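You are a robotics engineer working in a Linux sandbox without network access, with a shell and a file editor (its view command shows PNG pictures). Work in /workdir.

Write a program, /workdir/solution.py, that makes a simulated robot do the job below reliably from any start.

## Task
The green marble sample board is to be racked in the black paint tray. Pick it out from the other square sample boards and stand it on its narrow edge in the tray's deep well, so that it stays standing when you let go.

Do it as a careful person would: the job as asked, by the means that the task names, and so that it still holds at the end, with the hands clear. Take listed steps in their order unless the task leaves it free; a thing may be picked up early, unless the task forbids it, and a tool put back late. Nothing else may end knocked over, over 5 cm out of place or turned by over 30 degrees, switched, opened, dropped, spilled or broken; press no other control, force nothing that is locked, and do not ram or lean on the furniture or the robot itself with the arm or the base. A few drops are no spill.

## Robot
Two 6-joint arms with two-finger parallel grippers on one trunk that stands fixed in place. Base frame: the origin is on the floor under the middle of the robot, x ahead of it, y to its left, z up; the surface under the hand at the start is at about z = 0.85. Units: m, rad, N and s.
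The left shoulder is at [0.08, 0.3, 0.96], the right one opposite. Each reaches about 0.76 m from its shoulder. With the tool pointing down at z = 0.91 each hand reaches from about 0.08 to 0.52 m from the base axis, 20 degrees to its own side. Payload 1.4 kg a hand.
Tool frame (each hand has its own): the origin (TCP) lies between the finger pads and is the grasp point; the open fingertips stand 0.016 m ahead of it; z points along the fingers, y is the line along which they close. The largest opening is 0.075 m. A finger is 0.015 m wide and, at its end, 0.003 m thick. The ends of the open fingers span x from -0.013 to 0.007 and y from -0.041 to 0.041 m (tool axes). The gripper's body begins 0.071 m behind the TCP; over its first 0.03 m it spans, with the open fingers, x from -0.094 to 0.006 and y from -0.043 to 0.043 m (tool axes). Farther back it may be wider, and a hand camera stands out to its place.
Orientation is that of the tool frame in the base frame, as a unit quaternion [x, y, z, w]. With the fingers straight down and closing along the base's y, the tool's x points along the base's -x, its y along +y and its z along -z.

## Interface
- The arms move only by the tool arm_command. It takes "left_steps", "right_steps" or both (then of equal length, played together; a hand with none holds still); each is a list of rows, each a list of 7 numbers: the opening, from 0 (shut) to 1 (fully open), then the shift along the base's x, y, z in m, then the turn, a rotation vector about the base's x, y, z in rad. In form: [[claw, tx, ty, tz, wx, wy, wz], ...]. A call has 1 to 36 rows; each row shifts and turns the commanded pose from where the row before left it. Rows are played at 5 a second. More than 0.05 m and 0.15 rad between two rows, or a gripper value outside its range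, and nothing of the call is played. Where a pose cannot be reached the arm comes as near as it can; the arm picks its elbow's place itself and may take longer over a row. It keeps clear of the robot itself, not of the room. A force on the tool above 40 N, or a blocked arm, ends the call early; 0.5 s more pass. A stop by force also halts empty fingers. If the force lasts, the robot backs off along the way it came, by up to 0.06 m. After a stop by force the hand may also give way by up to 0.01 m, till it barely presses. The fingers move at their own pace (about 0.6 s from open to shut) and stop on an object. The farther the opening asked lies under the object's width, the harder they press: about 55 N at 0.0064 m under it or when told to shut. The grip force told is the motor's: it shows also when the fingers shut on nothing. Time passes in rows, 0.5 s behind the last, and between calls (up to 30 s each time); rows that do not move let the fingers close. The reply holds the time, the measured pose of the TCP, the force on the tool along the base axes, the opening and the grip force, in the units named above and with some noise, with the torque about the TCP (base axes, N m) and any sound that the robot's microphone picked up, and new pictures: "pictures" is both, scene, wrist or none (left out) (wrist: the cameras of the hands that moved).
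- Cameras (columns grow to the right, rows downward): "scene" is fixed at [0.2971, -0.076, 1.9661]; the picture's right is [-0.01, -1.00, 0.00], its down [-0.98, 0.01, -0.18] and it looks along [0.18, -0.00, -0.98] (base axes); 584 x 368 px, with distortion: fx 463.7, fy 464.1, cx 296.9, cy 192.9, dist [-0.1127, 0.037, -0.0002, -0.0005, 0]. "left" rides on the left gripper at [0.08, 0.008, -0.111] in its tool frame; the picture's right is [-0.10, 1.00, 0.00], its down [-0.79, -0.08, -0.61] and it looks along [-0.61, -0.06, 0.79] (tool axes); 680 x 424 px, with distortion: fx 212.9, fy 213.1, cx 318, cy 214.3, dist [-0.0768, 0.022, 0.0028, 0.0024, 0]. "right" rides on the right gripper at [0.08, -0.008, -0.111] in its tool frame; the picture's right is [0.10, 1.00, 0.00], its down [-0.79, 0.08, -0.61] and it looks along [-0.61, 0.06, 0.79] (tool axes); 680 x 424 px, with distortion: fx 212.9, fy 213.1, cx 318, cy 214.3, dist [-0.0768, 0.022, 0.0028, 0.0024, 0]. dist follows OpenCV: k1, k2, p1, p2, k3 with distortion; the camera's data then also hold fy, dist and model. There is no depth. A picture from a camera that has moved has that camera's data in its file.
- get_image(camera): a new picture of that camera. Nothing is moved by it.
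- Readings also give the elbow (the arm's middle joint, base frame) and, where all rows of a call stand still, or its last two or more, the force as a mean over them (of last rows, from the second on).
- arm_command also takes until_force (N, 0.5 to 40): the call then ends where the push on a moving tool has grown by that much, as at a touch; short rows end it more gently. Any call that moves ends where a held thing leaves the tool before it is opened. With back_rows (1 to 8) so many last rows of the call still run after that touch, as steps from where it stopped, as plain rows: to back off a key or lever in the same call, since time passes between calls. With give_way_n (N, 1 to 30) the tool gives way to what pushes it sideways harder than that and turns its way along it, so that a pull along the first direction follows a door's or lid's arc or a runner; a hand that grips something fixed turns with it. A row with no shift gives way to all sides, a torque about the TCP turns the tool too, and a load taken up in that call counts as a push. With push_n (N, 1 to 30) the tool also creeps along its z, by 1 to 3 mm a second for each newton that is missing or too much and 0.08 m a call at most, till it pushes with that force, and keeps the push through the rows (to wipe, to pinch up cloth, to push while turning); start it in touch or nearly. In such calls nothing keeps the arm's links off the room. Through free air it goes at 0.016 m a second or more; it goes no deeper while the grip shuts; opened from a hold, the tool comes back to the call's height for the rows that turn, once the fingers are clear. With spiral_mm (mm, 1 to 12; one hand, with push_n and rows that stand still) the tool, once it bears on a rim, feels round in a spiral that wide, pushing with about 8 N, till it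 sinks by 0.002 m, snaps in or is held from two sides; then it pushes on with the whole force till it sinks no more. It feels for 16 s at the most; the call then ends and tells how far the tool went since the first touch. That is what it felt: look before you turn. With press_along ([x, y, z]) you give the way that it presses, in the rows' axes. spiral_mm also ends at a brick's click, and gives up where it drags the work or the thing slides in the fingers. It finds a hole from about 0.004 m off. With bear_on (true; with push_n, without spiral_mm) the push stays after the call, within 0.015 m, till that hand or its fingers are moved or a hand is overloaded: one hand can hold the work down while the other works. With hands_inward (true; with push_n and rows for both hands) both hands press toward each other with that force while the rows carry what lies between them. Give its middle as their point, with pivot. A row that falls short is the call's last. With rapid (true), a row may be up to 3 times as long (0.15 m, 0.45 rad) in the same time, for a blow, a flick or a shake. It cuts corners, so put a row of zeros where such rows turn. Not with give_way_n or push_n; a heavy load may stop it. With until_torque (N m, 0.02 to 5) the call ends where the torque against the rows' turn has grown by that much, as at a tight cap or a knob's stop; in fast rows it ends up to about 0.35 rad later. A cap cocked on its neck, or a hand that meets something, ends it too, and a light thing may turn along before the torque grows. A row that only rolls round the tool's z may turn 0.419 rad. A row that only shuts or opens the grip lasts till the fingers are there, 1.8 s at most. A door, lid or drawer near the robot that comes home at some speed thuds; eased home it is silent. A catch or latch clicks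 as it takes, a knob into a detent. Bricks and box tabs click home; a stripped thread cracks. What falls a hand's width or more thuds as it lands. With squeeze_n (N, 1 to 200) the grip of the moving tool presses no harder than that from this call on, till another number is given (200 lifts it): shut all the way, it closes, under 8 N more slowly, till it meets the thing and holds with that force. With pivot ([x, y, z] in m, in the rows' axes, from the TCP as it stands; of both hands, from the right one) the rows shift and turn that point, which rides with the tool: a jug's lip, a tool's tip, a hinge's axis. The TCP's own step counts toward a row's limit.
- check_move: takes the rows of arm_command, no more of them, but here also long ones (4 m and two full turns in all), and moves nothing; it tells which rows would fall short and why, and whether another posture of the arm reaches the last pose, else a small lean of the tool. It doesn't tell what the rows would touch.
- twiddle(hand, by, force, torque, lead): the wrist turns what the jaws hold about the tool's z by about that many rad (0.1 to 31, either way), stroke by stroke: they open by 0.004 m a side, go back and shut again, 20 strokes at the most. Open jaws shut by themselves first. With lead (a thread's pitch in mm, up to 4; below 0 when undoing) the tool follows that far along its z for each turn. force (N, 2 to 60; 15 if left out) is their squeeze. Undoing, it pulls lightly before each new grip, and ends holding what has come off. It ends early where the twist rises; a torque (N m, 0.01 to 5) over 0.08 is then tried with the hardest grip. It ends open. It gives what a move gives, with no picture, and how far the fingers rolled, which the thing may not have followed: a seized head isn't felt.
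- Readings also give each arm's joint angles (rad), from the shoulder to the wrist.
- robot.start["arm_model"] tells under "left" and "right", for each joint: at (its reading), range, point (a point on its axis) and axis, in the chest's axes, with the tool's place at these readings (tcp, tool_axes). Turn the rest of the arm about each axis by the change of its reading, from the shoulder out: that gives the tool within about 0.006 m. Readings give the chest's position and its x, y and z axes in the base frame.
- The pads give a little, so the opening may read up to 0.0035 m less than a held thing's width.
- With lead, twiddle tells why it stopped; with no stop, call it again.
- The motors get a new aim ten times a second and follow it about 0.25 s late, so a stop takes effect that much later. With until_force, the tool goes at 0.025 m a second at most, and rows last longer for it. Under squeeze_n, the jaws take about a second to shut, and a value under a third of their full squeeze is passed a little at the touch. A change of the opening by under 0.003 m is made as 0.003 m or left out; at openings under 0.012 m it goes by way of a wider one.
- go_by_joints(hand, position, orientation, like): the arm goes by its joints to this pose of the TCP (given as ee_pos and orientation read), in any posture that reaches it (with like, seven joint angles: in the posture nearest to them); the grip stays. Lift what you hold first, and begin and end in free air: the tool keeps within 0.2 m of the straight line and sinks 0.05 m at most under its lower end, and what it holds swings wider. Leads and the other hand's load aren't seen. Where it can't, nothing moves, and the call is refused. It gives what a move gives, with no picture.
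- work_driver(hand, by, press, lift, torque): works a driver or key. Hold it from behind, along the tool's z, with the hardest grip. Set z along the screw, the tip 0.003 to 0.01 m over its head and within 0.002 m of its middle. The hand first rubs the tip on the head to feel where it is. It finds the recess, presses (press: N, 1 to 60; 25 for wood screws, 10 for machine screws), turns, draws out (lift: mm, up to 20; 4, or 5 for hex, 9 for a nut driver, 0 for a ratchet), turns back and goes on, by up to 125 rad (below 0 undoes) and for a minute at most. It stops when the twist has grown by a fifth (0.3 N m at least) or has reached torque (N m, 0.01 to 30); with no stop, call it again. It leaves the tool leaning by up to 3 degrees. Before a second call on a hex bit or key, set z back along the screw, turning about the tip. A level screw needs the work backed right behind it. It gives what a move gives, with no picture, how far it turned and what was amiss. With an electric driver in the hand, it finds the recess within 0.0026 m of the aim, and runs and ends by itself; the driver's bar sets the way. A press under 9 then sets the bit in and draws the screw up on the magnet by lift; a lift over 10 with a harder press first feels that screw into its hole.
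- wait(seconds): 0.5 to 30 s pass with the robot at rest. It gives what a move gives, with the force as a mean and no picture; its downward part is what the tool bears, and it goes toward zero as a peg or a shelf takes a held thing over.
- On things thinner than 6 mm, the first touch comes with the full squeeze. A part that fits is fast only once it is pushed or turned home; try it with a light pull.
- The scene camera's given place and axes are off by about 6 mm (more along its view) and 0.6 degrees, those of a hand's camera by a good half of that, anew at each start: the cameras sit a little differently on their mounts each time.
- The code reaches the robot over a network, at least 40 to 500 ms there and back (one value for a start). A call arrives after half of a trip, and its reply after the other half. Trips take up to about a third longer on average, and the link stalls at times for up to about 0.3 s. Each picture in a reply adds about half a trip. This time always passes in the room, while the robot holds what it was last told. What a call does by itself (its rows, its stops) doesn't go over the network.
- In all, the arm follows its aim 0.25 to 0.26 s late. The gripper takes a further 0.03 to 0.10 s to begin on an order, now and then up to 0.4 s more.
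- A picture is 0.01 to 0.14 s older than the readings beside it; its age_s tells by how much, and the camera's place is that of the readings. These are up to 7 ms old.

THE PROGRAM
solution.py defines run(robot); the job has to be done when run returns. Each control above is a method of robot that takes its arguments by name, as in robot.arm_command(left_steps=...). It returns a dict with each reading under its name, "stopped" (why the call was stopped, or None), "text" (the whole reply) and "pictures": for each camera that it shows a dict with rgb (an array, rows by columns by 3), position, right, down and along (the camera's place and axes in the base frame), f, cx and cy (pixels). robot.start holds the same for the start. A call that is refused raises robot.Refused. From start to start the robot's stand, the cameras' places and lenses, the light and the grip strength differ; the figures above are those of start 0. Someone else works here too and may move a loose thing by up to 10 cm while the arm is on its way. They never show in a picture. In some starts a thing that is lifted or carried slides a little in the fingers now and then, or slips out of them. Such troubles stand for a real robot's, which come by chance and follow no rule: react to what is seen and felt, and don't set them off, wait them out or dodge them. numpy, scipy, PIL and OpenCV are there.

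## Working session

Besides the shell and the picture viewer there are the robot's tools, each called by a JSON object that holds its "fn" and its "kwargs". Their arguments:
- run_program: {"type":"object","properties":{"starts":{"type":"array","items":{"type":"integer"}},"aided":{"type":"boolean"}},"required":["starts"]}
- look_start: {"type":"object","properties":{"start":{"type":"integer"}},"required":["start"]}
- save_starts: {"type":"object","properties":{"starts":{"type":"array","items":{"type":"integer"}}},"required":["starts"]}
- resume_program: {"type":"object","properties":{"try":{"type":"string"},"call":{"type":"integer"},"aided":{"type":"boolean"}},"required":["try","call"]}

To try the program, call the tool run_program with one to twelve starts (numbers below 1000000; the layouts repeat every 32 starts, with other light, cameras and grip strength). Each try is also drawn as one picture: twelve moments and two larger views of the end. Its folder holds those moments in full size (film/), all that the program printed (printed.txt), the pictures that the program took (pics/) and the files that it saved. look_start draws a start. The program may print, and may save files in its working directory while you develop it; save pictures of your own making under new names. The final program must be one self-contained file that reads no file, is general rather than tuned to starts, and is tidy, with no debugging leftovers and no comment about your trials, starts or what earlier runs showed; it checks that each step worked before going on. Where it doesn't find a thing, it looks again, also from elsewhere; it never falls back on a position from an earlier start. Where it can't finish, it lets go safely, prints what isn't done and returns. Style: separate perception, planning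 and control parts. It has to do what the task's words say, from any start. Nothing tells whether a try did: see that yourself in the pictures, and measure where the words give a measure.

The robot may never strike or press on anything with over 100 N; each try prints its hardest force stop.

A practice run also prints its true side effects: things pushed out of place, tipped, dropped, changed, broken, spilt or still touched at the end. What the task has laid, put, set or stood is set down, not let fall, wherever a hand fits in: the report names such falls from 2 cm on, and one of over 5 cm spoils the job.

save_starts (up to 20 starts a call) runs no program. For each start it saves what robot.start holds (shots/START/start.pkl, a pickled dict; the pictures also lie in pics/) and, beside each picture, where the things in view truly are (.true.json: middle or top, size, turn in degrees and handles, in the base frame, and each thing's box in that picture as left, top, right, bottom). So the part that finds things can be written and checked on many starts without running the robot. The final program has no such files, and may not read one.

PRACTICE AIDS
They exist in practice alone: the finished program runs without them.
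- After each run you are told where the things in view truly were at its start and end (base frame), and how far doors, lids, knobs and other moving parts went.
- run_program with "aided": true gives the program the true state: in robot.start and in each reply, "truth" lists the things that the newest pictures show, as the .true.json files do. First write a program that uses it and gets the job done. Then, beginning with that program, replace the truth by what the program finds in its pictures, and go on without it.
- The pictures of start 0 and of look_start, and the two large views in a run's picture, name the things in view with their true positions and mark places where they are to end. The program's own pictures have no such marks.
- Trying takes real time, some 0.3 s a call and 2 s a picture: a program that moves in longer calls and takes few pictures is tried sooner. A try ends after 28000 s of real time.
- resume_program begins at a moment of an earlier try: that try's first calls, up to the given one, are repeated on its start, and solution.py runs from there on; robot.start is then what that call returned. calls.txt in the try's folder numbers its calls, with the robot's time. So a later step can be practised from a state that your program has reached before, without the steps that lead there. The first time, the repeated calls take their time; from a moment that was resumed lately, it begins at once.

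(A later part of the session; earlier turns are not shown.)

```bash
cd /workdir/dev; cat p0_head.py p1_perception.py
```

```text
"""Rack the green marble sample board on its narrow edge in the paint tray's deep well.

The hand nearer the tray takes the board by its faces where it overhangs what it lies on,
turns it upright, sets it on the floor of the well and lets go by degrees.  The arm's
readings are only roughly true, so every close move is steered by the hand's camera.

Poses are 4 x 4 matrices in the base frame.  Board frame: origin in its middle, z out of the
marble face.  Tray frame: origin on the table under its middle, y toward the well, z up.
"""
import itertools

import cv2
import numpy as np
from scipy.spatial.transform import Rotation

TABLE_Z = 0.85
HALF_SIDE = 0.075
THICKNESS = 0.018
BOARD_HALF = np.array([HALF_SIDE, HALF_SIDE, THICKNESS / 2])
STACK_TOP = TABLE_Z + 3 * THICKNESS

TRAY_HALF = np.array([0.14, 0.17])
TRAY_HEIGHT = 0.065
WELL_MIDDLE = 0.096
WELL_HALF = np.array([0.12, 0.054])
WELL_FLOOR = 0.004

FULL_OPENING = 0.075
FINGERTIP = 0.016
GRIPPER_ROOT = np.array([-0.044, 0, -0.17])
CAMERA_PLACE = np.array([0.08, 0, -0.111])
CAMERA_AXIS = np.array([-0.61, 0, 0.79])
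UP = np.array([0.0, 0.0, 1.0])


# ======================================================================================
# Geometry
# ======================================================================================

def pose(position=(0, 0, 0), turn=(0, 0, 0)):
    """Pose from a position and a rotation vector; both may be stacks."""
    position, turn = np.broadcast_arrays(np.asarray(position, float), np.asarray(turn, float))
    out = np.zeros(position.shape[:-1] + (4, 4))
    out[..., :3, :3] = Rotation.from_rotvec(turn.reshape(-1, 3).copy()).as_matrix().reshape(
        position.shape + (3,))
    out[..., :3, 3] = position
    out[..., 3, 3] = 1
    return out


def pose_from_axes(position, x, y, z):
    out = np.eye(4)
    out[:3, :3] = Rotation.from_matrix(np.column_stack([x, y, z])).as_matrix()
    out[:3, 3] = position
    return out


def inverse(frame):
    return np.linalg.inv(frame)


def place(frame, points):
    """Points given in a frame (or in a stack of frames), expressed outside it."""
    return points @ np.swapaxes(frame[..., :3, :3], -1, -2) + frame[..., None, :3, 3]


def shifted(frame, shift):
    """The frame moved along the base axes."""
    out = frame.copy()
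    out[..., :3, 3] += shift
    return out


def difference(start, end):
    """Shift and turn, in base axes, that lead from one pose to another."""
    turn = end[..., :3, :3] @ np.swapaxes(start[..., :3, :3], -1, -2)
    return end[..., :3, 3] - start[..., :3, 3], Rotation.from_matrix(turn).as_rotvec()


def advanced(frame, shift, turn):
    """The pose that a shift and a turn in base axes lead to."""
    out = shifted(frame, shift)
    out[..., :3, :3] = Rotation.from_rotvec(turn).as_matrix() @ frame[..., :3, :3]
    return out


def length(vector):
    return np.linalg.norm(vector, axis=-1)


def unit(vector):
    return vector / np.maximum(length(vector)[..., None], 1e-9)


def ramp(value, zero_at, one_at):
    return np.clip((value - zero_at) / (one_at - zero_at), 0, 1)


def combinations(*choices):
    """Every combination of the choices, as one array for each of them."""
    return np.array(list(itertools.product(*choices))).T


def about(axis, angle):
    return pose(turn=np.asarray(angle)[..., None] * np.eye(3)[axis])


def box_corners(half):
    return np.array(list(itertools.product((-1, 1), repeat=3))) * half


def box_distance(points, half):
    """Signed distance of points from a centred box, in as many dimensions as half has."""
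    beyond = np.abs(points[..., :len(half)]) - half
    return length(np.maximum(beyond, 0)) + np.minimum(beyond.max(axis=-1), 0)


def levelled(frame, height):
    """The frame with its z axis set upright and its origin at this height."""
    return pose([*frame[:2, 3], height], np.arctan2(frame[1, 0], frame[0, 0]) * UP)


def footed(boards, height):
    """Poses of the board, moved up or down so that its lowest corner is at this height."""
    lowest = place(boards, box_corners(BOARD_HALF))[..., 2].min(axis=-1)
    return shifted(boards, (height - lowest)[..., None] * UP)


def finger_points(opening, side):
    """Corners of one wedge-shaped finger in the tool frame: tip, knuckle and root."""
    points = np.array([[-0.013, 0, FINGERTIP], [0.007, 0, FINGERTIP],
                       [-0.013, 0.003, FINGERTIP], [0.007, 0.003, FINGERTIP],
                       [-0.012, 0.036, -0.04], [-0.06, 0.036, -0.04],
                       [-0.005, 0, -0.071], [-0.08, 0, -0.071], [-0.005, 0.012, -0.071]])
    points[:, 1] = side * (points[:, 1] + opening / 2)
    return points


# ======================================================================================
# Perception
# ======================================================================================

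GREEN, BROWN, DARK = range(3)

# How far a guess may be off: shifts and turns along the axes of the thing that is sought.
LEVEL = np.array([0.008, 0.008, 1e-4, 1e-3, 1e-3, 0.06])
ROUGHLY = np.array([0.02, 0.02, 0.015, 0.06, 0.06, 0.06])
CLOSELY = np.array([0.006, 0.006, 0.005, 0.025, 0.025, 0.025])
IN_HAND = np.array([0.012, 0.012, 0.003, 0.02, 0.02, 0.12])
IN_WELL = np.array([0.025, 0.003, 0.02, 0.01, 0.25, 0.01])


class View:
    """A picture with its camera model and soft masks of the colours that matter."""

    def __init__(self, picture):
        self.frame = pose_from_axes(picture["position"], picture["right"], picture["down"],
                                    picture["along"])
        self.focal = np.array([picture["f"], picture.get("fy", picture["f"])])
        self.centre = np.array([picture["cx"], picture["cy"]])
        self.distortion = np.asarray(picture.get("dist", np.zeros(5)), float)
        rgb = cv2.GaussianBlur(np.asarray(picture["rgb"], np.float32), (0, 0), 0.6)
        self.rgb = rgb / self._table_colour(rgb)
        red, green, blue = np.moveaxis(cv2.GaussianBlur(self.rgb, (0, 0), 0.6), -1, 0)
        total = red + green + blue + 0.15
        self.colours = np.dstack([
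            ramp((green - red) / total, 0.015, 0.06) * ramp((green - blue) / total, -0.02, 0.005),
            ramp((red - blue) / total, 0.055, 0.11),
            ramp(total, 1.95, 1.35)]).astype(np.float32)
        self.clear = np.ones(total.shape, np.float32)

    @staticmethod
    def _table_colour(rgb):
        """The light grey that fills most of the bright part of the picture."""
        pixels = rgb[::3, ::3].reshape(-1, 3)
        level = pixels.sum(axis=1)
        low, high = np.percentile(level, [82, 97])
        return np.median(pixels[(level >= low) & (level <= high)], axis=0)

    def project(self, points):
        """Pixels of base-frame points; points behind the camera land far outside."""
        local = (points - self.frame[:3, 3]) @ self.frame[:3, :3]
        depth = np.maximum(local[..., 2], 1e-3)
        x, y = np.clip(local[..., 0] / depth, -4, 4), np.clip(local[..., 1] / depth, -4, 4)
        k1, k2, p1, p2, k3 = self.distortion
        r2 = x * x + y * y
        gain = 1 + r2 * (k1 + r2 * (k2 + r2 * k3))
        bent = np.stack([x * gain + 2 * p1 * x * y + p2 * (r2 + 2 * x * x),
                         y * gain + p1 * (r2 + 2 * y * y) + 2 * p2 * x * y], axis=-1)
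        return bent * self.focal + self.centre

    def hide(self, points, margin=3):
        """Leave out of all fits what lies behind the convex hull of these points."""
        hull = cv2.convexHull(np.clip(self.project(points), -2000, 2000).astype(np.int32))
        cv2.fillConvexPoly(self.clear, hull, 0)
        cv2.polylines(self.clear, [hull], True, 0, 2 * margin + 1)

    def hide_gripper(self, tool, opening, margin=3):
        for side in (-1, 1):
            self.hide(place(tool, finger_points(opening, side)), margin)
        self.hide(place(tool, box_corners([0.05, 0.06, 0.035]) + [-0.046, 0, -0.103]), margin)

    def top_view(self, image, height, origin, cells, cell):
        """An image of this camera laid flat on a level plane; rows run along x, columns y."""
        x, y = np.meshgrid(np.arange(cells[0]), np.arange(cells[1]), indexing="ij")
        points = np.stack([origin[0] + x * cell, origin[1] + y * cell, 0 * x + height], axis=-1)
        return look_up(image, self.project(points))


def look_up(image, pixels):
    """Bilinear samples of an image; zero outside it."""
    grid = np.clip(pixels, -9, 9999).reshape(-1, pixels.shape[-2], 2).astype(np.float32)
    values = cv2.remap(image, grid, None, cv2.INTER_LINEAR, borderMode=cv2.BORDER_CONSTANT)
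    return values.reshape(pixels.shape[:-1] + image.shape[2:])


class Outline:
    """Sample points on the edges of a model, each with the colour that lies inside it.

    `alone` is 1 where that colour has to end at the edge and 0 where it may go on."""

    def __init__(self):
        self.points, self.along, self.inward = np.zeros((3, 0, 3))
        self.colour, self.edge = np.zeros((2, 0), int)
        self.alone = np.zeros(0)

    def add(self, start, end, count, inward, colour, alone, name):
        share = (np.arange(count)[:, None] + 0.5) / count
        self.points = np.vstack([self.points, start + share * (end - start)])
        self.along = np.vstack([self.along, np.tile(unit(end - start), (count, 1))])
        self.inward = np.vstack([self.inward, np.tile(inward, (count, 1))])
        self.colour = np.append(self.colour, [colour] * count)
        self.alone = np.append(self.alone, [alone] * count)
        self.edge = np.append(self.edge, [name] * count)

    def in_picture(self, view, frame):
        """Pixels, outward normals, and pixels per metre across each edge."""
        pixels = view.project(place(frame, self.points))
        tangent = unit(view.project(place(frame, self.points + 1e-3 * self.along)) - pixels)
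        inward = view.project(place(frame, self.points + 1e-3 * self.inward)) - pixels
        normal = np.column_stack([tangent[:, 1], -tangent[:, 0]])
        across = (normal * inward).sum(axis=1)
        return pixels, normal * np.where(across > 0, -1, 1)[:, None], np.abs(across) * 1e3


def board_outline(view, frame):
    """The board's edges that this camera can see."""
    eye = place(inverse(frame), view.frame[None, :3, 3])[0]
    scale = view.focal[0] / length(eye)

    def breadth(axis, side):
        facing = (side * eye[axis] - BOARD_HALF[axis]) / length(eye)
        return facing * scale * (2 * HALF_SIDE if axis == 2 else THICKNESS)

    outline = Outline()
    axes = np.eye(3)
    faces = list(itertools.product(range(3), (-1, 1)))
    for name, (first, second) in enumerate(itertools.combinations(faces, 2)):
        if first[0] == second[0]:
            continue
        if second == (2, 1) and breadth(*second) > 12:
            face, other, colour, alone = second, first, GREEN, 1
        else:
            face, other = sorted((first, second), key=lambda face: -breadth(*face))
            if breadth(*face) < 3:
                continue
            colour = GREEN if face == (2, 1) else BROWN
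            alone = 1 if other == (2, 1) else 0.4 if breadth(*other) < 3 else 0
        middle = (axes[face[0]] * face[1] + axes[other[0]] * other[1]) * BOARD_HALF
        axis = 3 - face[0] - other[0]
        reach = axes[axis] * (BOARD_HALF[axis] - 0.003)
        outline.add(middle - reach, middle + reach, 6 if axis == 2 else 24,
                    -other[1] * axes[other[0]], colour, alone, name)
    return outline


def tray_outline(view, frame):
    """The straight parts of the tray's silhouette: on each side its rim or its foot."""
    eye = place(inverse(frame), view.frame[None, :3, 3])[0]
    profile = np.array([[-0.002, TRAY_HEIGHT], [0, TRAY_HEIGHT - 0.003], [0, TRAY_HEIGHT - 0.006],
                        [-0.018, 0]])
    outline = Outline()
    axes = np.eye(3)
    for name, (axis, side) in enumerate(itertools.product(range(2), (-1, 1))):
        out = TRAY_HALF[axis] + profile[:, 0]
        widest = np.argmax(np.arctan2(out - side * eye[axis], eye[2] - profile[:, 1]))
        middle = side * out[widest] * axes[axis] + profile[widest, 1] * UP
        reach = axes[1 - axis] * (TRAY_HALF[1 - axis] - 0.03)
        outline.add(middle - reach, middle + reach, 36, -side * axes[axis], DARK, 1, name)
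    return outline


def search_pose(view, model, frame, spread):
    """Annealed random search for the pose at which the model's colours fit best.

    spread holds the expected error as shifts and turns along the model's own axes."""
    random = np.random.default_rng(0)
    spread = np.asarray(spread, float)
    mean, covariance = np.zeros(6), np.diag(spread ** 2)
    for blur in (4.0, 3.0, 2.5, 2.0, 1.5, 1.2):
        current = frame @ pose(mean[:3], mean[3:])
        outline = model(view, current)
        if not len(outline.points):
            break
        _, _, scale = outline.in_picture(view, current)
        step = np.minimum(1.3 * blur / np.maximum(scale, 1), 0.03)[:, None] * outline.inward
        colours = cv2.GaussianBlur(view.colours * view.clear[..., None], (0, 0), blur * 0.7)
        offsets = random.multivariate_normal(mean, covariance, 900)
        frames = frame @ pose(offsets[:, :3], offsets[:, 3:])
        index = np.arange(len(outline.points))
        inside, outside = (
            look_up(colours, view.project(place(frames, points)))[:, index, outline.colour]
            for points in (outline.points + step, outline.points - step))
        score = np.maximum(inside - outline.alone * outside, 0).mean(axis=1)
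        score -= 0.004 * ((offsets / spread) ** 2).sum(axis=1)
        best = offsets[np.argsort(-score)[:40]]
        mean, covariance = best.mean(axis=0), 1.5 * np.cov(best.T) + np.diag((0.05 * spread) ** 2)
    return frame @ pose(mean[:3], mean[3:])


def match_edges(view, outline, frame, reach):
    """For each sample, the nearest fitting edge in the picture and how sure it is."""
    pixels, normal, _ = outline.in_picture(view, frame)
    steps = np.arange(-reach - 3, reach + 3.1, 0.5)
    lines = pixels[:, None] + steps[:, None] * normal[:, None]
    sideways = (normal[:, ::-1] * [1, -1])[:, None]
    profile = sum(look_up(view.rgb, lines + side * sideways) for side in (-1, 0, 1)) / 3
    index = np.arange(len(pixels))
    colour = look_up(view.colours, lines)[index, :, outline.colour]
    clear = look_up(view.clear, lines)
    clear = np.minimum(clear[:, :-10], clear[:, 10:]) > 0.99
    contrast = length(profile[:, 6:-4] - profile[:, 4:-6])
    gate = colour[:, :-10] - outline.alone[:, None] * colour[:, 10:]
    steps = steps[5:-5]
    peaks = np.zeros(contrast.shape, bool)
    peaks[:, 1:-1] = (contrast[:, 1:-1] >= contrast[:, :-2]) & (contrast[:, 1:-1] > contrast[:, 2:])
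    strength = peaks * clear * np.maximum(gate, 0) * contrast / (contrast + 0.04)
    best = np.argmax(strength * np.exp(-0.5 * (steps / reach) ** 2), axis=1).clip(1, len(steps) - 2)
    before, at, after = (contrast[index, best + k] for k in (-1, 0, 1))
    between = np.clip((after - before) / (2 * at - before - after + 1e-9), -1, 1)
    offset = steps[best] + 0.25 * between
    in_view = clear[:, len(steps) // 2]
    return pixels + offset[:, None] * normal, normal, ramp(strength[index, best], 0.1, 0.4), in_view


class Fit:
    """A fitted pose, with the share and the number of samples that found their edge."""

    def __init__(self, frame, edge, found, in_view):
        self.frame = frame
        self.count = int(found.sum())
        self.share = self.count / max(int(in_view.sum()), self.count, 1)
        self.edges = sum(found[edge == name].mean() >= 0.25 for name in set(edge))


def refine_pose(view, model, start, prior, spread):
    """Pull the model's edges onto those of the picture, held loosely to a prior pose."""
    frame = start
    spread = np.asarray(spread, float)
    nudges = pose(1e-4 * np.eye(6)[:, :3], 1e-4 * np.eye(6)[:, 3:])
    for reach in (7, 5, 4, 3, 2, 2):
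        outline = model(view, frame)
        if not len(outline.points):
            return Fit(frame, *np.zeros((3, 0), bool))
        targets, normal, sureness, in_view = match_edges(view, outline, frame, reach)
        for _ in range(3):
            pixels = view.project(place(frame, outline.points))
            miss = ((targets - pixels) * normal).sum(axis=1)
            moved = view.project(place(frame @ nudges, outline.points)) - pixels
            slopes = (moved * normal).sum(axis=2).T / 1e-4
            weight = sureness / (1 + (miss / (0.3 * reach)) ** 2) ** 2
            back = np.concatenate(difference(np.eye(4), inverse(frame) @ prior))
            step = np.linalg.solve((slopes.T * weight) @ slopes + np.diag(spread ** -2),
                                   slopes.T @ (weight * miss) + back / spread ** 2)
            frame = frame @ pose(step[:3], step[3:])
    return Fit(frame, outline.edge, (sureness > 0.4) & (np.abs(miss) < 1.2), in_view)


def fit_pose(view, model, guess, spread):
    """The better of two fits: one begun at the guess and one after a wide search."""
    starts = (guess, search_pose(view, model, guess, spread))
    return max((refine_pose(view, model, start, guess, spread) for start in starts),
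               key=lambda fit: fit.count)


def rectangle_kernel(half, yaw, cell, weight_at):
    """A top-view filter whose weights depend on the signed distance from a rectangle."""
    size = int((length(half) + 0.02) / cell)
    x, y = np.mgrid[-size:size + 1, -size:size + 1] * cell
    local = np.stack([x * np.cos(yaw) + y * np.sin(yaw), y * np.cos(yaw) - x * np.sin(yaw)], -1)
    return weight_at(box_distance(local, half)).astype(np.float32)


def find_patch(view, colour, half, height, fill):
    """Level pose of the rectangle of a colour that stands out best on the bench."""
    origin, cells, cell = np.array([0.15, -0.7]), (200, 350), 0.004
    top = view.top_view(view.colours[..., colour] * view.clear, height, origin, cells, cell)

    def weight_at(distance):
        inside = distance < 0
        rim, around = np.abs(distance + 0.005) < 0.005, np.abs(distance - 0.008) < 0.006
        return fill * inside / inside.sum() + rim / rim.sum() - around / around.sum()

    best = (-np.inf, None)
    span = np.pi / 2 if half[0] == half[1] else np.pi
    for yaw in np.arange(-span / 2, span / 2, np.radians(4.5)):
        score = cv2.filter2D(top, -1, rectangle_kernel(half, yaw, cell, weight_at),
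                             borderType=cv2.BORDER_CONSTANT)
        at = np.unravel_index(np.argmax(score), score.shape)
        if score[at] > best[0]:
            best = (score[at], pose([*(origin + cell * np.array(at)), height], yaw * UP))
    return best[1]


def find_table(view):
    """The table's frame, on the longest line that has dark before it and light behind it."""
    yaw, reach = combinations(np.radians(np.arange(-25, 25.1, 1)), np.arange(0.22, 0.6, 0.004))
    frames = pose(TABLE_Z * UP, yaw[:, None] * UP) @ pose(reach[:, None] * [1, 0, 0])
    line = np.linspace(-0.6, 0.6, 120)[:, None] * [0, 1, 0]
    light = ramp(view.rgb.mean(axis=-1), 0.65, 0.85)
    before, behind = (look_up(mask * view.clear, view.project(place(frames, line + [inward, 0, 0])))
                      for mask, inward in ((view.colours[..., DARK], -0.005), (light, 0.005)))
    return frames[np.argmax((before * behind).sum(axis=1))]


def find_tray(view, spread, earlier=None):
    """The tray, wherever it stands on the table, or None.

    The well is taken to be at the same end as in an earlier pose, if one is given."""
    guess = levelled(find_patch(view, DARK, TRAY_HALF, TABLE_Z + TRAY_HEIGHT, 0.3), TABLE_Z)
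    fit = refine_pose(view, tray_outline, guess, guess, np.maximum(spread, 0.01 * np.eye(6)[2]))
    if fit.share < 0.45 or fit.edges < 3:
        return None
    both_ways = fit.frame, fit.frame @ about(2, np.pi)
    if earlier is not None:
        tray = max(both_ways, key=lambda frame: frame[:3, 1] @ earlier[:3, 1])
    else:
        tray = max(both_ways, key=lambda frame: step_darkness(view, frame))
    return levelled(tray, TABLE_Z)


def step_darkness(view, tray):
    """How much darker than the floors on both sides the step from ramp to well appears."""
    across = np.arange(-0.004, 0.066, 0.002)
    points = np.array([[[x, y, 0.02] for y in across] for x in np.linspace(-0.1, 0.1, 21)])
    level = np.median(look_up(view.rgb, view.project(place(tray, points))).mean(axis=-1), axis=0)
    return min(level[:6].mean(), level[-6:].mean()) - np.sort(level[8:-8])[:6].mean()


def find_lying_board(view, spread, table, either_way_up):
    """The green board as if it lay level on top of the stack, or None."""
    faces = [(GREEN, 0.25, 0), (BROWN, 0.7, np.pi)]
    for colour, least_share, flip in faces if either_way_up else faces[:1]:
        patch = find_patch(view, colour, BOARD_HALF[:2], STACK_TOP, 0.6)
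        guess = levelled(patch, STACK_TOP - THICKNESS / 2) @ about(0, flip)
        fit = refine_pose(view, board_outline, guess, guess, spread)
        upright = fit.frame @ about(0, flip)
        on_table = (inverse(table) @ upright)[0, 3] > 0
        if on_table and fit.edges >= 2 and colour_share(view, upright, colour) > least_share:
            return levelled(upright, STACK_TOP - THICKNESS / 2) @ about(0, flip)
    return None


def find_standing_board(view, tray):
    """The board if it stands on its edge in the well, else None."""
    middle = tray @ pose([0, WELL_MIDDLE, WELL_FLOOR + HALF_SIDE])
    guesses = [middle @ about(0, side * np.pi / 2) for side in (-1, 1)]
    fit = max((fit_pose(view, board_outline, guess, IN_WELL) for guess in guesses),
              key=lambda fit: fit.count)
    found = fit.share > 0.65 and fit.edges >= 3 and is_racked(inverse(tray) @ fit.frame)
    return fit.frame if found else None


def colour_share(view, board, colour):
    """The part of the board's marble face that shows a colour."""
    grid = np.linspace(-0.065, 0.065, 14)
    points = np.array([[x, y, THICKNESS / 2] for x in grid for y in grid])
    return look_up(view.colours, view.project(place(board, points)))[:, colour].mean()


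class Supports:
    """The two layers of boards under the green one, found in its frame.

    Rays from the hand's camera are cast through two squares, which are moved until their
    sides cover just the brown that shows below the green board."""

    def __init__(self):
        self.squares = np.zeros((2, 3))
        self.crossings = np.zeros((2, 4, 0, 2), np.float32)
        self.brown, self.light = np.zeros((2, 0))

    @property
    def frames(self):
        return [pose([x, y, -THICKNESS * (layer + 1)], yaw * UP)
                for layer, (x, y, yaw) in enumerate(self.squares)]

    def add_view(self, view, board, table):
        eye = place(inverse(board), view.frame[None, :3, 3])[0]
        grid = np.arange(-0.16, 0.16, 0.004)
        points = np.array([[x, y, -1.5 * THICKNESS] for x in grid for y in grid])
        heights = THICKNESS * (0.5 - np.arange(3)[:, None] - np.linspace(0, 1, 4))[..., None, None]
        crossings = (eye + (points - eye) * (heights - eye[2]) / (points[:, 2:] - eye[2]))[..., :2]
        pixels = view.project(place(board, points))
        behind_green = self._hits(crossings[0], np.zeros((1, 3)))[1][0]
        ends = place(inverse(table) @ board, np.insert(crossings[2, -1], 2, 0, axis=1))
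        seen = (look_up(view.clear, pixels) > 0.99) & ~behind_green & (ends[:, 0] > 0.008)
        brightness = look_up(view.rgb, pixels).mean(axis=1)
        self.crossings = np.append(self.crossings, np.float32(crossings[1:, :, seen]), axis=2)
        self.brown = np.append(self.brown, look_up(view.colours, pixels)[seen, BROWN])
        self.light = np.append(self.light, ramp(brightness[seen], 0.4, 0.6))
        self._fit()

    @staticmethod
    def _hits(crossings, squares):
        """Which rays meet the top of each square, and which meet it at all."""
        x, y, yaw = squares.T.astype(np.float32)[..., None, None]
        x, y = crossings[..., 0] - x, crossings[..., 1] - y
        inside = np.maximum(np.abs(x * np.cos(yaw) + y * np.sin(yaw)),
                            np.abs(y * np.cos(yaw) - x * np.sin(yaw))) < HALF_SIDE
        return inside[:, 0], inside.any(axis=1)

    def _agreement(self, upper, lower):
        tops = (-np.maximum(self.brown, 0.3 * (1 - self.light)),
                0.7 * self.brown - self.light * (1 - self.brown))
        total, free = 0, True
        for crossings, squares, on_top in zip(self.crossings, (upper, lower), tops):
            top, met = self._hits(crossings, squares)
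            total = total + (free & top) @ on_top + (free & met & ~top) @ (2 * self.brown - 1)
            free = free & ~met
        return total

    def _fit(self):
        random = np.random.default_rng(0)
        results = []
        for first, squares in enumerate((self.squares.copy(), np.zeros((2, 3)))):
            for turn, shrink in enumerate(np.repeat([1, 1, 0.4, 0.2, 0.1, 0.05, 0.03], 2)):
                layer = (first + turn) % 2
                tried = squares[layer] + random.normal(size=(200, 3)) * [0.04, 0.04, 0.4] * shrink
                tried[0] = squares[layer]
                tried[:, :2] = tried[:, :2].clip(-0.07, 0.07)
                layers = [tried if k == layer else squares[k:k + 1] for k in range(2)]
                score = self._agreement(*layers)
                score -= 300 * length(tried[:, :2]) + 300 * length(squares[1 - layer, :2])
                squares[layer] = tried[np.argmax(score)]
            results.append((score.max(), squares))
        self.squares = max(results, key=lambda result: result[0])[1]


def locate(view, model, guess, spreads, least_count):
    """The pose of a thing near a guess, searched for ever more widely; None if not seen."""
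    best = None
    for spread in spreads:
        fit = fit_pose(view, model, guess, spread)
        if fit.edges >= 3 and fit.count >= least_count:
            best, least_count = fit.frame, 1.2 * fit.count
            if fit.share > 0.8:
                break
    return best


def locate_fallen(view, guess, table):
    """The pose of a board near a guess that lies level or leans any way; None if not seen."""
    board = inverse(table) @ guess
    leaning = [advanced(board, 0, 0.25 * np.array([np.cos(way), np.sin(way), 0]))
               for way in np.arange(6) * np.pi / 3]
    guesses = [footed(board, 2 * THICKNESS), *(footed(frame, 0) for frame in [board, *leaning])]
    fit = max((fit_pose(view, board_outline, table @ frame, ROUGHLY * [1, 1, 0.7, 2, 2, 2])
               for frame in guesses), key=lambda fit: fit.count)
    return fit.frame if fit.edges >= 4 and fit.share > 0.6 else None


def rested(board):
    """A lying board's pose, put right: it is level on the table or stack, or leans on the table."""
    if abs(board[2, 2]) < np.cos(0.1):
        return footed(board, TABLE_Z - 0.005)
    top = min((TABLE_Z + THICKNESS, STACK_TOP), key=lambda z: abs(z - THICKNESS / 2 - board[2, 3]))
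    return levelled(board, top - THICKNESS / 2) @ about(0, 0 if board[2, 2] > 0 else np.pi)


def foot_height(board):
    """How far a board, given in the tray's frame, is above the well's floor."""
    return place(board, box_corners(BOARD_HALF))[:, 2].min() - WELL_FLOOR


def is_over_well(board):
    """Whether the lower edge of an upright board, given in the tray's frame, is within the well."""
    corners = place(board, box_corners(BOARD_HALF))
    foot = corners[np.argsort(corners[:, 2])[:4]] - [0, WELL_MIDDLE, 0]
    return box_distance(foot, WELL_HALF).max() < 0.008


def will_stand(board):
    """Whether a board, given in the tray's frame, is so upright that it may be let go."""
    return is_over_well(board) and abs(board[2, 2]) < 0.06 and np.abs(board[2, :2]).min() < 0.22


def is_racked(board):
    """Whether a board, given in the tray's frame, is seen to stand on the well's floor."""
    return is_over_well(board) and abs(board[2, 2]) < 0.12 and abs(foot_height(board)) < 0.02
```

```bash
cd /workdir/dev; cat p2_planning.py
```

```text
# ======================================================================================
# Planning
# ======================================================================================

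PICK_OPENING = 0.06
DRAG_OPENING = 0.04
OVERHANG = 0.03
UNDER_GAP = 0.005
STAND_OFF = 0.04
LEAST_DEPTH = 0.014
LEAST_EASE = 0.04
CLEARANCE = 0.03
HEADROOM = 0.042
ROOM_UNDER_EDGE = 0.05
FLAT_PINCH = pose_from_axes([0, 0, 0], [0, -1, 0], [0, 0, -1], [1, 0, 0])
LOOKOUTS = np.array([[0.2, 0.12, 0.03], [0.22, -0.08, 0.07]])


class Kinematics:
    """One arm's joints, from the model that the robot gives at the start."""

    def __init__(self, start, side):
        model = start["arm_model"][side]
        chest = pose_from_axes(start["chest position"], *start["chest axes"])
        used = length(np.array(model["axis"])) > 0.5
        self.axes = unit(np.array(model["axis"])[used]) @ chest[:3, :3].T
        self.points = place(chest, np.array(model["point"])[used])
        self.home = np.array(model["at"])[used]
        self.low, self.high = np.array(model["range"])[used].T
        self.tool = chest @ pose_from_axes(model["tcp"], *model["tool_axes"])
        self.shoulder = self.points[1]

    def forward(self, joints):
        """Tool poses, joint places and joint axes for a stack of joint angles."""
        frames = np.tile(np.eye(4), (len(joints), 1, 1))
        points, axes = [], []
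        for angle, point, axis in zip((joints - self.home).T, self.points, self.axes):
            points.append(frames[:, :3, :3] @ point + frames[:, :3, 3])
            axes.append(frames[:, :3, :3] @ axis)
            turn = pose(turn=angle[:, None] * axis)
            frames = frames @ shifted(turn, point - turn[:, :3, :3] @ point)
        return frames @ self.tool, np.stack(points, axis=1), np.stack(axes, axis=1)

    def solve(self, tools, reserve=0.0):
        """Joint angles that come nearest to a stack of tool poses, and what they miss by."""
        joints = np.tile(self.home, (len(tools), 1))
        for _ in range(20):
            reached, points, axes = self.forward(joints)
            shift, turn = difference(reached, tools)
            error = np.hstack([shift, 0.2 * turn])
            slopes = np.dstack([np.cross(axes, reached[:, None, :3, 3] - points), 0.2 * axes])
            step = np.linalg.solve(slopes @ slopes.swapaxes(1, 2) + 1e-4 * np.eye(len(self.home)),
                                   slopes @ error[..., None])[..., 0]
            step /= np.maximum(np.abs(step).max(axis=1, keepdims=True) / 0.4, 1)
            joints = np.clip(joints + step, self.low + reserve, self.high - reserve)
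        return joints, length(error)

    def nearest(self, tools):
        """The poses nearest to these that the arm reaches with some room to spare."""
        return self.forward(self.solve(tools, reserve=0.08)[0])[0]

    def ease(self, tools):
        """The room that the arm has left at these poses, in rad; below 0 out of reach.

        It counts the joints' limits, and how far wrist and gripper keep from the chest plate
        and from the other arm's shoulder."""
        joints, miss = self.solve(tools.reshape(-1, 4, 4))
        reached, points, _ = self.forward(joints)
        wrist = points[:, 3] - self.shoulder
        gripper = place(reached, GRIPPER_ROOT[None])[:, 0] - self.shoulder
        across = points[:, 4, :2] - self.shoulder[:2] * [1, -1]
        room = np.min([np.minimum(joints - self.low, self.high - joints).min(axis=1),
                       5 * np.maximum(wrist[:, 0] - 0.12, wrist[:, 2] + 0.055),
                       10 * np.maximum(gripper[:, 0], gripper[:, 2] - 0.1),
                       8 * (length(across) - 0.075)], axis=0)
        return (room - 20 * miss).reshape(tools.shape[:-2])


class Bench:
    """Where the table top, the tray, the green board and the boards under it are."""

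    def __init__(self, table, tray, board, others=()):
        self.table, self.tray, self.board, self.others = table, tray, board, list(others)

    def aligned(self, known, seen):
        """All of it moved together, so that a known pose falls on the one now seen."""
        drift = seen @ inverse(known)
        return Bench(drift @ self.table, drift @ self.tray, drift @ self.board,
                     [drift @ other for other in self.others])

    def clearance(self, points, with_board=False):
        """For each set of points, the least distance from the things and what is under them."""
        inward, _, height = np.moveaxis(place(inverse(self.table), points), -1, 0)
        gaps = [np.maximum(height, np.minimum(-inward - 0.008, height + ROOM_UNDER_EDGE)),
                tray_distance(self.tray, points)]
        for board in self.others + [self.board] * with_board:
            local = place(inverse(board), points)
            local[..., 2] = np.maximum(local[..., 2] * np.sign(board[2, 2]), 0)
            gaps.append(box_distance(local, BOARD_HALF))
        return np.min(gaps, axis=(0, -1))


def tray_distance(tray, points):
    """Distance of points from the tray, taken as solid up to its rim."""
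    return box_distance(place(inverse(tray), points), np.append(TRAY_HALF, TRAY_HEIGHT))


def hand_skin(opening):
    """Points on the gripper's body, its wrist, camera and fingers, in the tool frame."""
    parts = [box_corners([0.05, 0.046, 0.02]) + [-0.044, 0, -0.091],
             box_corners([0.035, 0.035, 0.025]) + GRIPPER_ROOT,
             box_corners([0.022, 0.025, 0.022]) + CAMERA_PLACE]
    for side in (-1, 1):
        finger = finger_points(opening, side)
        parts += [finger] + [finger[2:4] + share * (finger[4:6] - finger[2:4])
                             for share in (0.15, 0.35, 0.65)]
    return np.vstack(parts)


def board_skin(grasp):
    """Points on the rim of the held board, in the tool frame."""
    steps = np.linspace(-1, 1, 5)
    rim = [(x, y, z) for x in steps for y in steps for z in (-1, 1) if max(abs(x), abs(y)) == 1]
    return place(inverse(grasp), np.array(rim) * BOARD_HALF)


def pinched(grasp):
    """A grasp (the tool in the board's frame) once the fingers lie flat on the faces."""
    ahead, across = unit(grasp[:3, 2] * [1, 1, 0]), np.sign(grasp[2, 1]) * UP
    return pose_from_axes(grasp[:3, 3] * [1, 1, 0], np.cross(across, ahead), across, ahead)


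def grip_depth(grasp):
    """How far the fingertips reach in from the board's rim."""
    return -box_distance(place(grasp, np.array([[-0.003, 0, FINGERTIP]]))[0], BOARD_HALF[:2])


class Pick:
    """A way to take the board: the grasp, its depth, and the way out from the edge."""

    def __init__(self, grasp, depth, outward):
        self.grasp, self.depth, self.outward = grasp, depth, outward

    def __getitem__(self, index):
        return Pick(self.grasp[index], self.depth[index], self.outward[index])

    def short_by(self, gap):
        """The tool in the board's frame with the fingertips this far before the edge."""
        return shifted(self.grasp, (self.depth + gap)[..., None] * self.outward)


def all_picks(face_up):
    """Pinches with one finger under an edge; the last axis runs from deep to shallow."""
    depths = np.arange(0.044, LEAST_DEPTH - 1e-6, -0.003)
    edge, roll, offset, yaw, pitch, depth = combinations(
        np.arange(4) * np.pi / 2, (0, np.pi), np.linspace(-0.048, 0.048, 9),
        np.radians(np.arange(-50, 51, 10)), np.radians([14, 20, 26, 32]), depths)
    under = THICKNESS / 2 + UNDER_GAP + depth * np.tan(pitch)
    lower_tip = np.column_stack([depth - HALF_SIDE, offset, -under])
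    tip_to_tool = np.cos(roll)[:, None] * [0, -PICK_OPENING / 2, 0] + [0.003, 0, -FINGERTIP]
    side = about(0, 0 if face_up else np.pi) @ about(2, edge)
    grasp = (side @ pose(lower_tip) @ about(2, yaw) @ about(1, pitch) @ FLAT_PINCH
             @ about(2, roll) @ pose(tip_to_tool))
    outward = -side[:, :3, 0]
    shape = (-1, len(depths))
    return Pick(grasp.reshape(*shape, 4, 4), depth.reshape(shape), outward.reshape(*shape, 3))


def plan_pick(arm, bench, tray, near=None):
    """The deepest pinch that is clear, in easy reach and fit for racking in a tray, or None.

    With `near`, a pick, those that are like it are preferred."""
    picks = all_picks(bench.board[2, 2] > 0)
    skin = hand_skin(PICK_OPENING)
    gaps = bench.clearance(place(bench.board @ picks.short_by(-picks.depth - 0.003), skin))
    clear = np.logical_and.accumulate(gaps[:, ::-1] > 0, axis=1).sum(axis=1)
    if not clear.any():
        return None
    picks = picks[np.flatnonzero(clear), -clear[clear > 0]]
    tools = bench.board @ np.array([picks.grasp, picks.short_by(0), picks.short_by(STAND_OFF)])
    ease = arm.ease(tools).min(axis=0)
    room = tray_distance(bench.tray, place(tools, skin)).min(axis=(0, 2))
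    facing = -picks.outward @ bench.board[0, :3]
    score = (np.minimum(picks.depth, 0.033) / 0.005 + 6 * np.minimum(ease, 0.25)
             + np.minimum(room, 0.025) / 0.02 + 1.5 * facing - 5 * np.abs(picks.grasp[:, 2, 2]))
    if near is not None:
        shift, turn = difference(picks.grasp, near.grasp)
        score -= length(shift) / 0.06 + length(turn) / 0.5
    reachable = np.flatnonzero((ease > LEAST_EASE) & (room > 0.008))
    shortlist = reachable[np.argsort(-score[reachable])[:200]]
    if not len(shortlist):
        return None
    _, merit = best_stands(arm, tray, np.array([pinched(picks.grasp[k]) for k in shortlist]))
    if not np.isfinite(merit.max()):
        return None
    return picks[shortlist[np.argmax(score[shortlist] + merit)]]


def plan_drag(arm, bench):
    """Tool poses that hook a fallen board from behind and draw it to the table's edge, or None."""
    board = inverse(bench.table) @ bench.board
    far_side = place(board, box_corners(BOARD_HALF))[:, 0].max()
    gap, aside, heading, slant = combinations(
        (0.012, 0.025), np.linspace(-0.045, 0.045, 7), np.linspace(-0.5, 0.5, 7),
        np.radians(np.arange(10, 41, 5)))
    inward = np.linspace(far_side + gap, 2 * HALF_SIDE - OVERHANG, 4).T
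    tips = inward[..., None] * [1, 0, 0] + (board[1, 3] + aside)[:, None, None] * [0, 1, 0]
    hooks = about(2, heading) @ about(1, np.pi - slant) @ pose([-0.007, 0, -FINGERTIP])
    paths = bench.table @ pose(tips + 0.003 * UP) @ hooks[:, None]
    skins = place(shifted(paths, 0.008 * UP), hand_skin(DRAG_OPENING))
    room = np.minimum(bench.clearance(skins).min(axis=1), bench.clearance(skins[:, 0], True))
    ease = np.minimum(arm.ease(paths[:, 0]), arm.ease(shifted(paths[:, 0], 0.05 * UP)))
    score = (4 * np.minimum(ease, 0.2) + 150 * np.minimum(room, 0.008) - 0.5 * slant
             - 15 * np.abs(aside) - np.abs(heading))
    score[(ease < LEAST_EASE) | (room < 0)] = -np.inf
    return paths[np.argmax(score)] if np.isfinite(score.max()) else None


def plan_shove(tray, home):
    """The shift that brings a tray home, and that of a board in the well which pushes it there."""
    way = (home - tray)[:3, 3] @ tray[:3, :3] * [1, 1, 0]
    way[np.abs(way) < 0.015] = 0
    play = np.append(WELL_HALF - [HALF_SIDE, THICKNESS / 2] + 0.005, 0)
    return tray[:3, :3] @ way, tray[:3, :3] @ (way + np.sign(way) * play)


def best_stands(arm, tray, grasps, leans=(0,)):
    """For each grasp, the best pose of the board on the well's floor, and its merit.

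    The poses are in the tray's frame.  A lean, within the board's own plane, sets one
    corner down first, for the sake of reach."""
    along, yaw, face, edge, lean = combinations(
        (-0.033, -0.018, 0, 0.018, 0.033), (-0.2, 0, 0.2), (-np.pi / 2, np.pi / 2),
        np.arange(4) * np.pi / 2, leans)
    middle = pose(along[:, None] * [1, 0, 0] + [0, WELL_MIDDLE, 0])
    stands = footed(middle @ about(2, yaw) @ about(0, face) @ about(2, edge + lean), WELL_FLOOR)
    tools = tray @ stands @ grasps[:, None]
    usable = (tools[..., 2, 2] < -0.3) & (tools[..., 2, 0] < 0.2)
    skins = place(tools[usable], hand_skin(FULL_OPENING))
    usable[usable] = tray_distance(tray, skins).min(axis=1) > 0.01
    ease = np.full(usable.shape, -1.0)
    if usable.any():
        low = tools[usable]
        ease[usable] = np.minimum(arm.ease(low), arm.ease(shifted(low, 0.04 * UP)))
    slant = np.arccos(np.clip(-tools[..., 2, 2], -1, 1))
    merit = (10 * np.minimum(ease, 0.25) - 5 * np.maximum(slant - 0.7, 0)
             - 6 * np.abs(yaw) - 20 * np.abs(along) - 25 * np.abs(lean))
    merit[ease < LEAST_EASE] = -np.inf
    return stands[np.argmax(merit, axis=1)], merit.max(axis=1)


def plan_hover(arm, tray, stand, grasp):
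    """The tool's pose with the board over the well, leaning as little as the reach allows."""
    lean = np.radians([0, 7, -7, 14, -14, 21, -21, 28, -28])
    tools = tray @ footed(stand @ about(2, lean), TRAY_HEIGHT + CLEARANCE) @ grasp
    return tools[np.argmax(np.minimum(arm.ease(tools), 0.16) - 0.1 * np.abs(lean))]


def off_axis(tools, point):
    """The angle between the axis of the hand's camera and its line of sight to a point."""
    sight = unit(place(inverse(tools), point[None])[..., 0, :] - CAMERA_PLACE)
    return np.arccos(np.clip(sight @ CAMERA_AXIS, -1, 1))


def plan_tray_look(arm, tray, stand, grasp, least_back):
    """A hover that is drawn back toward the robot until the camera has the well in view."""
    well = place(tray, np.array([[0, WELL_MIDDLE, TRAY_HEIGHT]]))[0]
    for back in np.linspace(least_back, 0.15, 5):
        hover = plan_hover(arm, shifted(tray, [-back, 0, 0]), stand, grasp)
        if off_axis(hover, well) < 0.63:
            break
    return hover


def plan_board_look(arm, bench, pick, rise):
    """A pose this far above the way into a pinch, with the hand's camera aimed at the board."""
    before = shifted(bench.board @ pick.short_by(STAND_OFF + 0.01), rise * UP)
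    swing, dip = combinations(np.linspace(-0.5, 0.5, 9), (0, 0.15, 0.3))
    looks = np.tile(before, (len(dip), 1, 1))
    looks = advanced(looks, 0, dip[:, None] * unit(np.cross(UP, before[:3, 2])))
    looks = advanced(looks, 0, swing[:, None] * UP)
    astray = np.maximum(off_axis(looks, bench.board[:3, 3]) - 0.25, 0)
    room = np.minimum(bench.clearance(place(looks, hand_skin(PICK_OPENING))), 0.02)
    ease = np.minimum(arm.ease(looks), 0.15)
    return looks[np.argmax(4 * ease + 50 * room - astray - 0.1 * (np.abs(swing) + dip))]


def plan_lookout(arm, number):
    """A pose near the robot, with the fingers down, that leaves the bench in plain view."""
    offset = LOOKOUTS[number] * [1, np.sign(arm.shoulder[1]), 1]
    return arm.nearest(shifted(about(1, np.pi), arm.shoulder + offset)[None])[0]


def joint_path(arm, start, end):
    """Tool poses between two others, along which the joints move evenly."""
    first, last = arm.solve(np.array([start, end]))[0]
    return arm.forward(np.linspace(first, last, int(np.abs(last - first).max() / 0.1) + 3))[0]


def carry_path(start, end, grasp):
    """Tool poses that take the board across and turn it upright on the way.

    It tips straight toward the edge that is to be its foot, which twists the grip least."""
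    first, last = start @ inverse(grasp), end @ inverse(grasp)
    head = first[:3, :3] @ last[2, :3]
    tip = unit(np.cross(head, UP)) * np.arccos(np.clip(head[2], -1, 1))
    shift, swing = difference(advanced(first, 0, tip), last)
    share = np.linspace(0, 1, 19)[:, None]
    shifts = shift * [1, 1, 0] * ramp(share, 0, np.array([0.6, 0.8, 1]))
    turned = ramp(share, 0.4, 1)
    boards = advanced(np.tile(first, (len(share), 1, 1)), shifts, tip * turned)
    return advanced(boards, 0, swing * turned) @ grasp


def made_clear(arm, bench, path, skin, with_board):
    """The poses of a path, brought within reach and raised until they clear the bench."""
    rises = np.arange(0, 0.18, 0.005)[:, None] * UP
    for _ in range(2):
        raised = shifted(np.repeat(path[:, None], len(rises), axis=1), rises)
        gaps = np.minimum(bench.clearance(place(raised, skin), with_board), HEADROOM)
        path = raised[np.arange(len(path)), np.argmax(gaps, axis=1)]
        path = arm.nearest(path)
    return path
```

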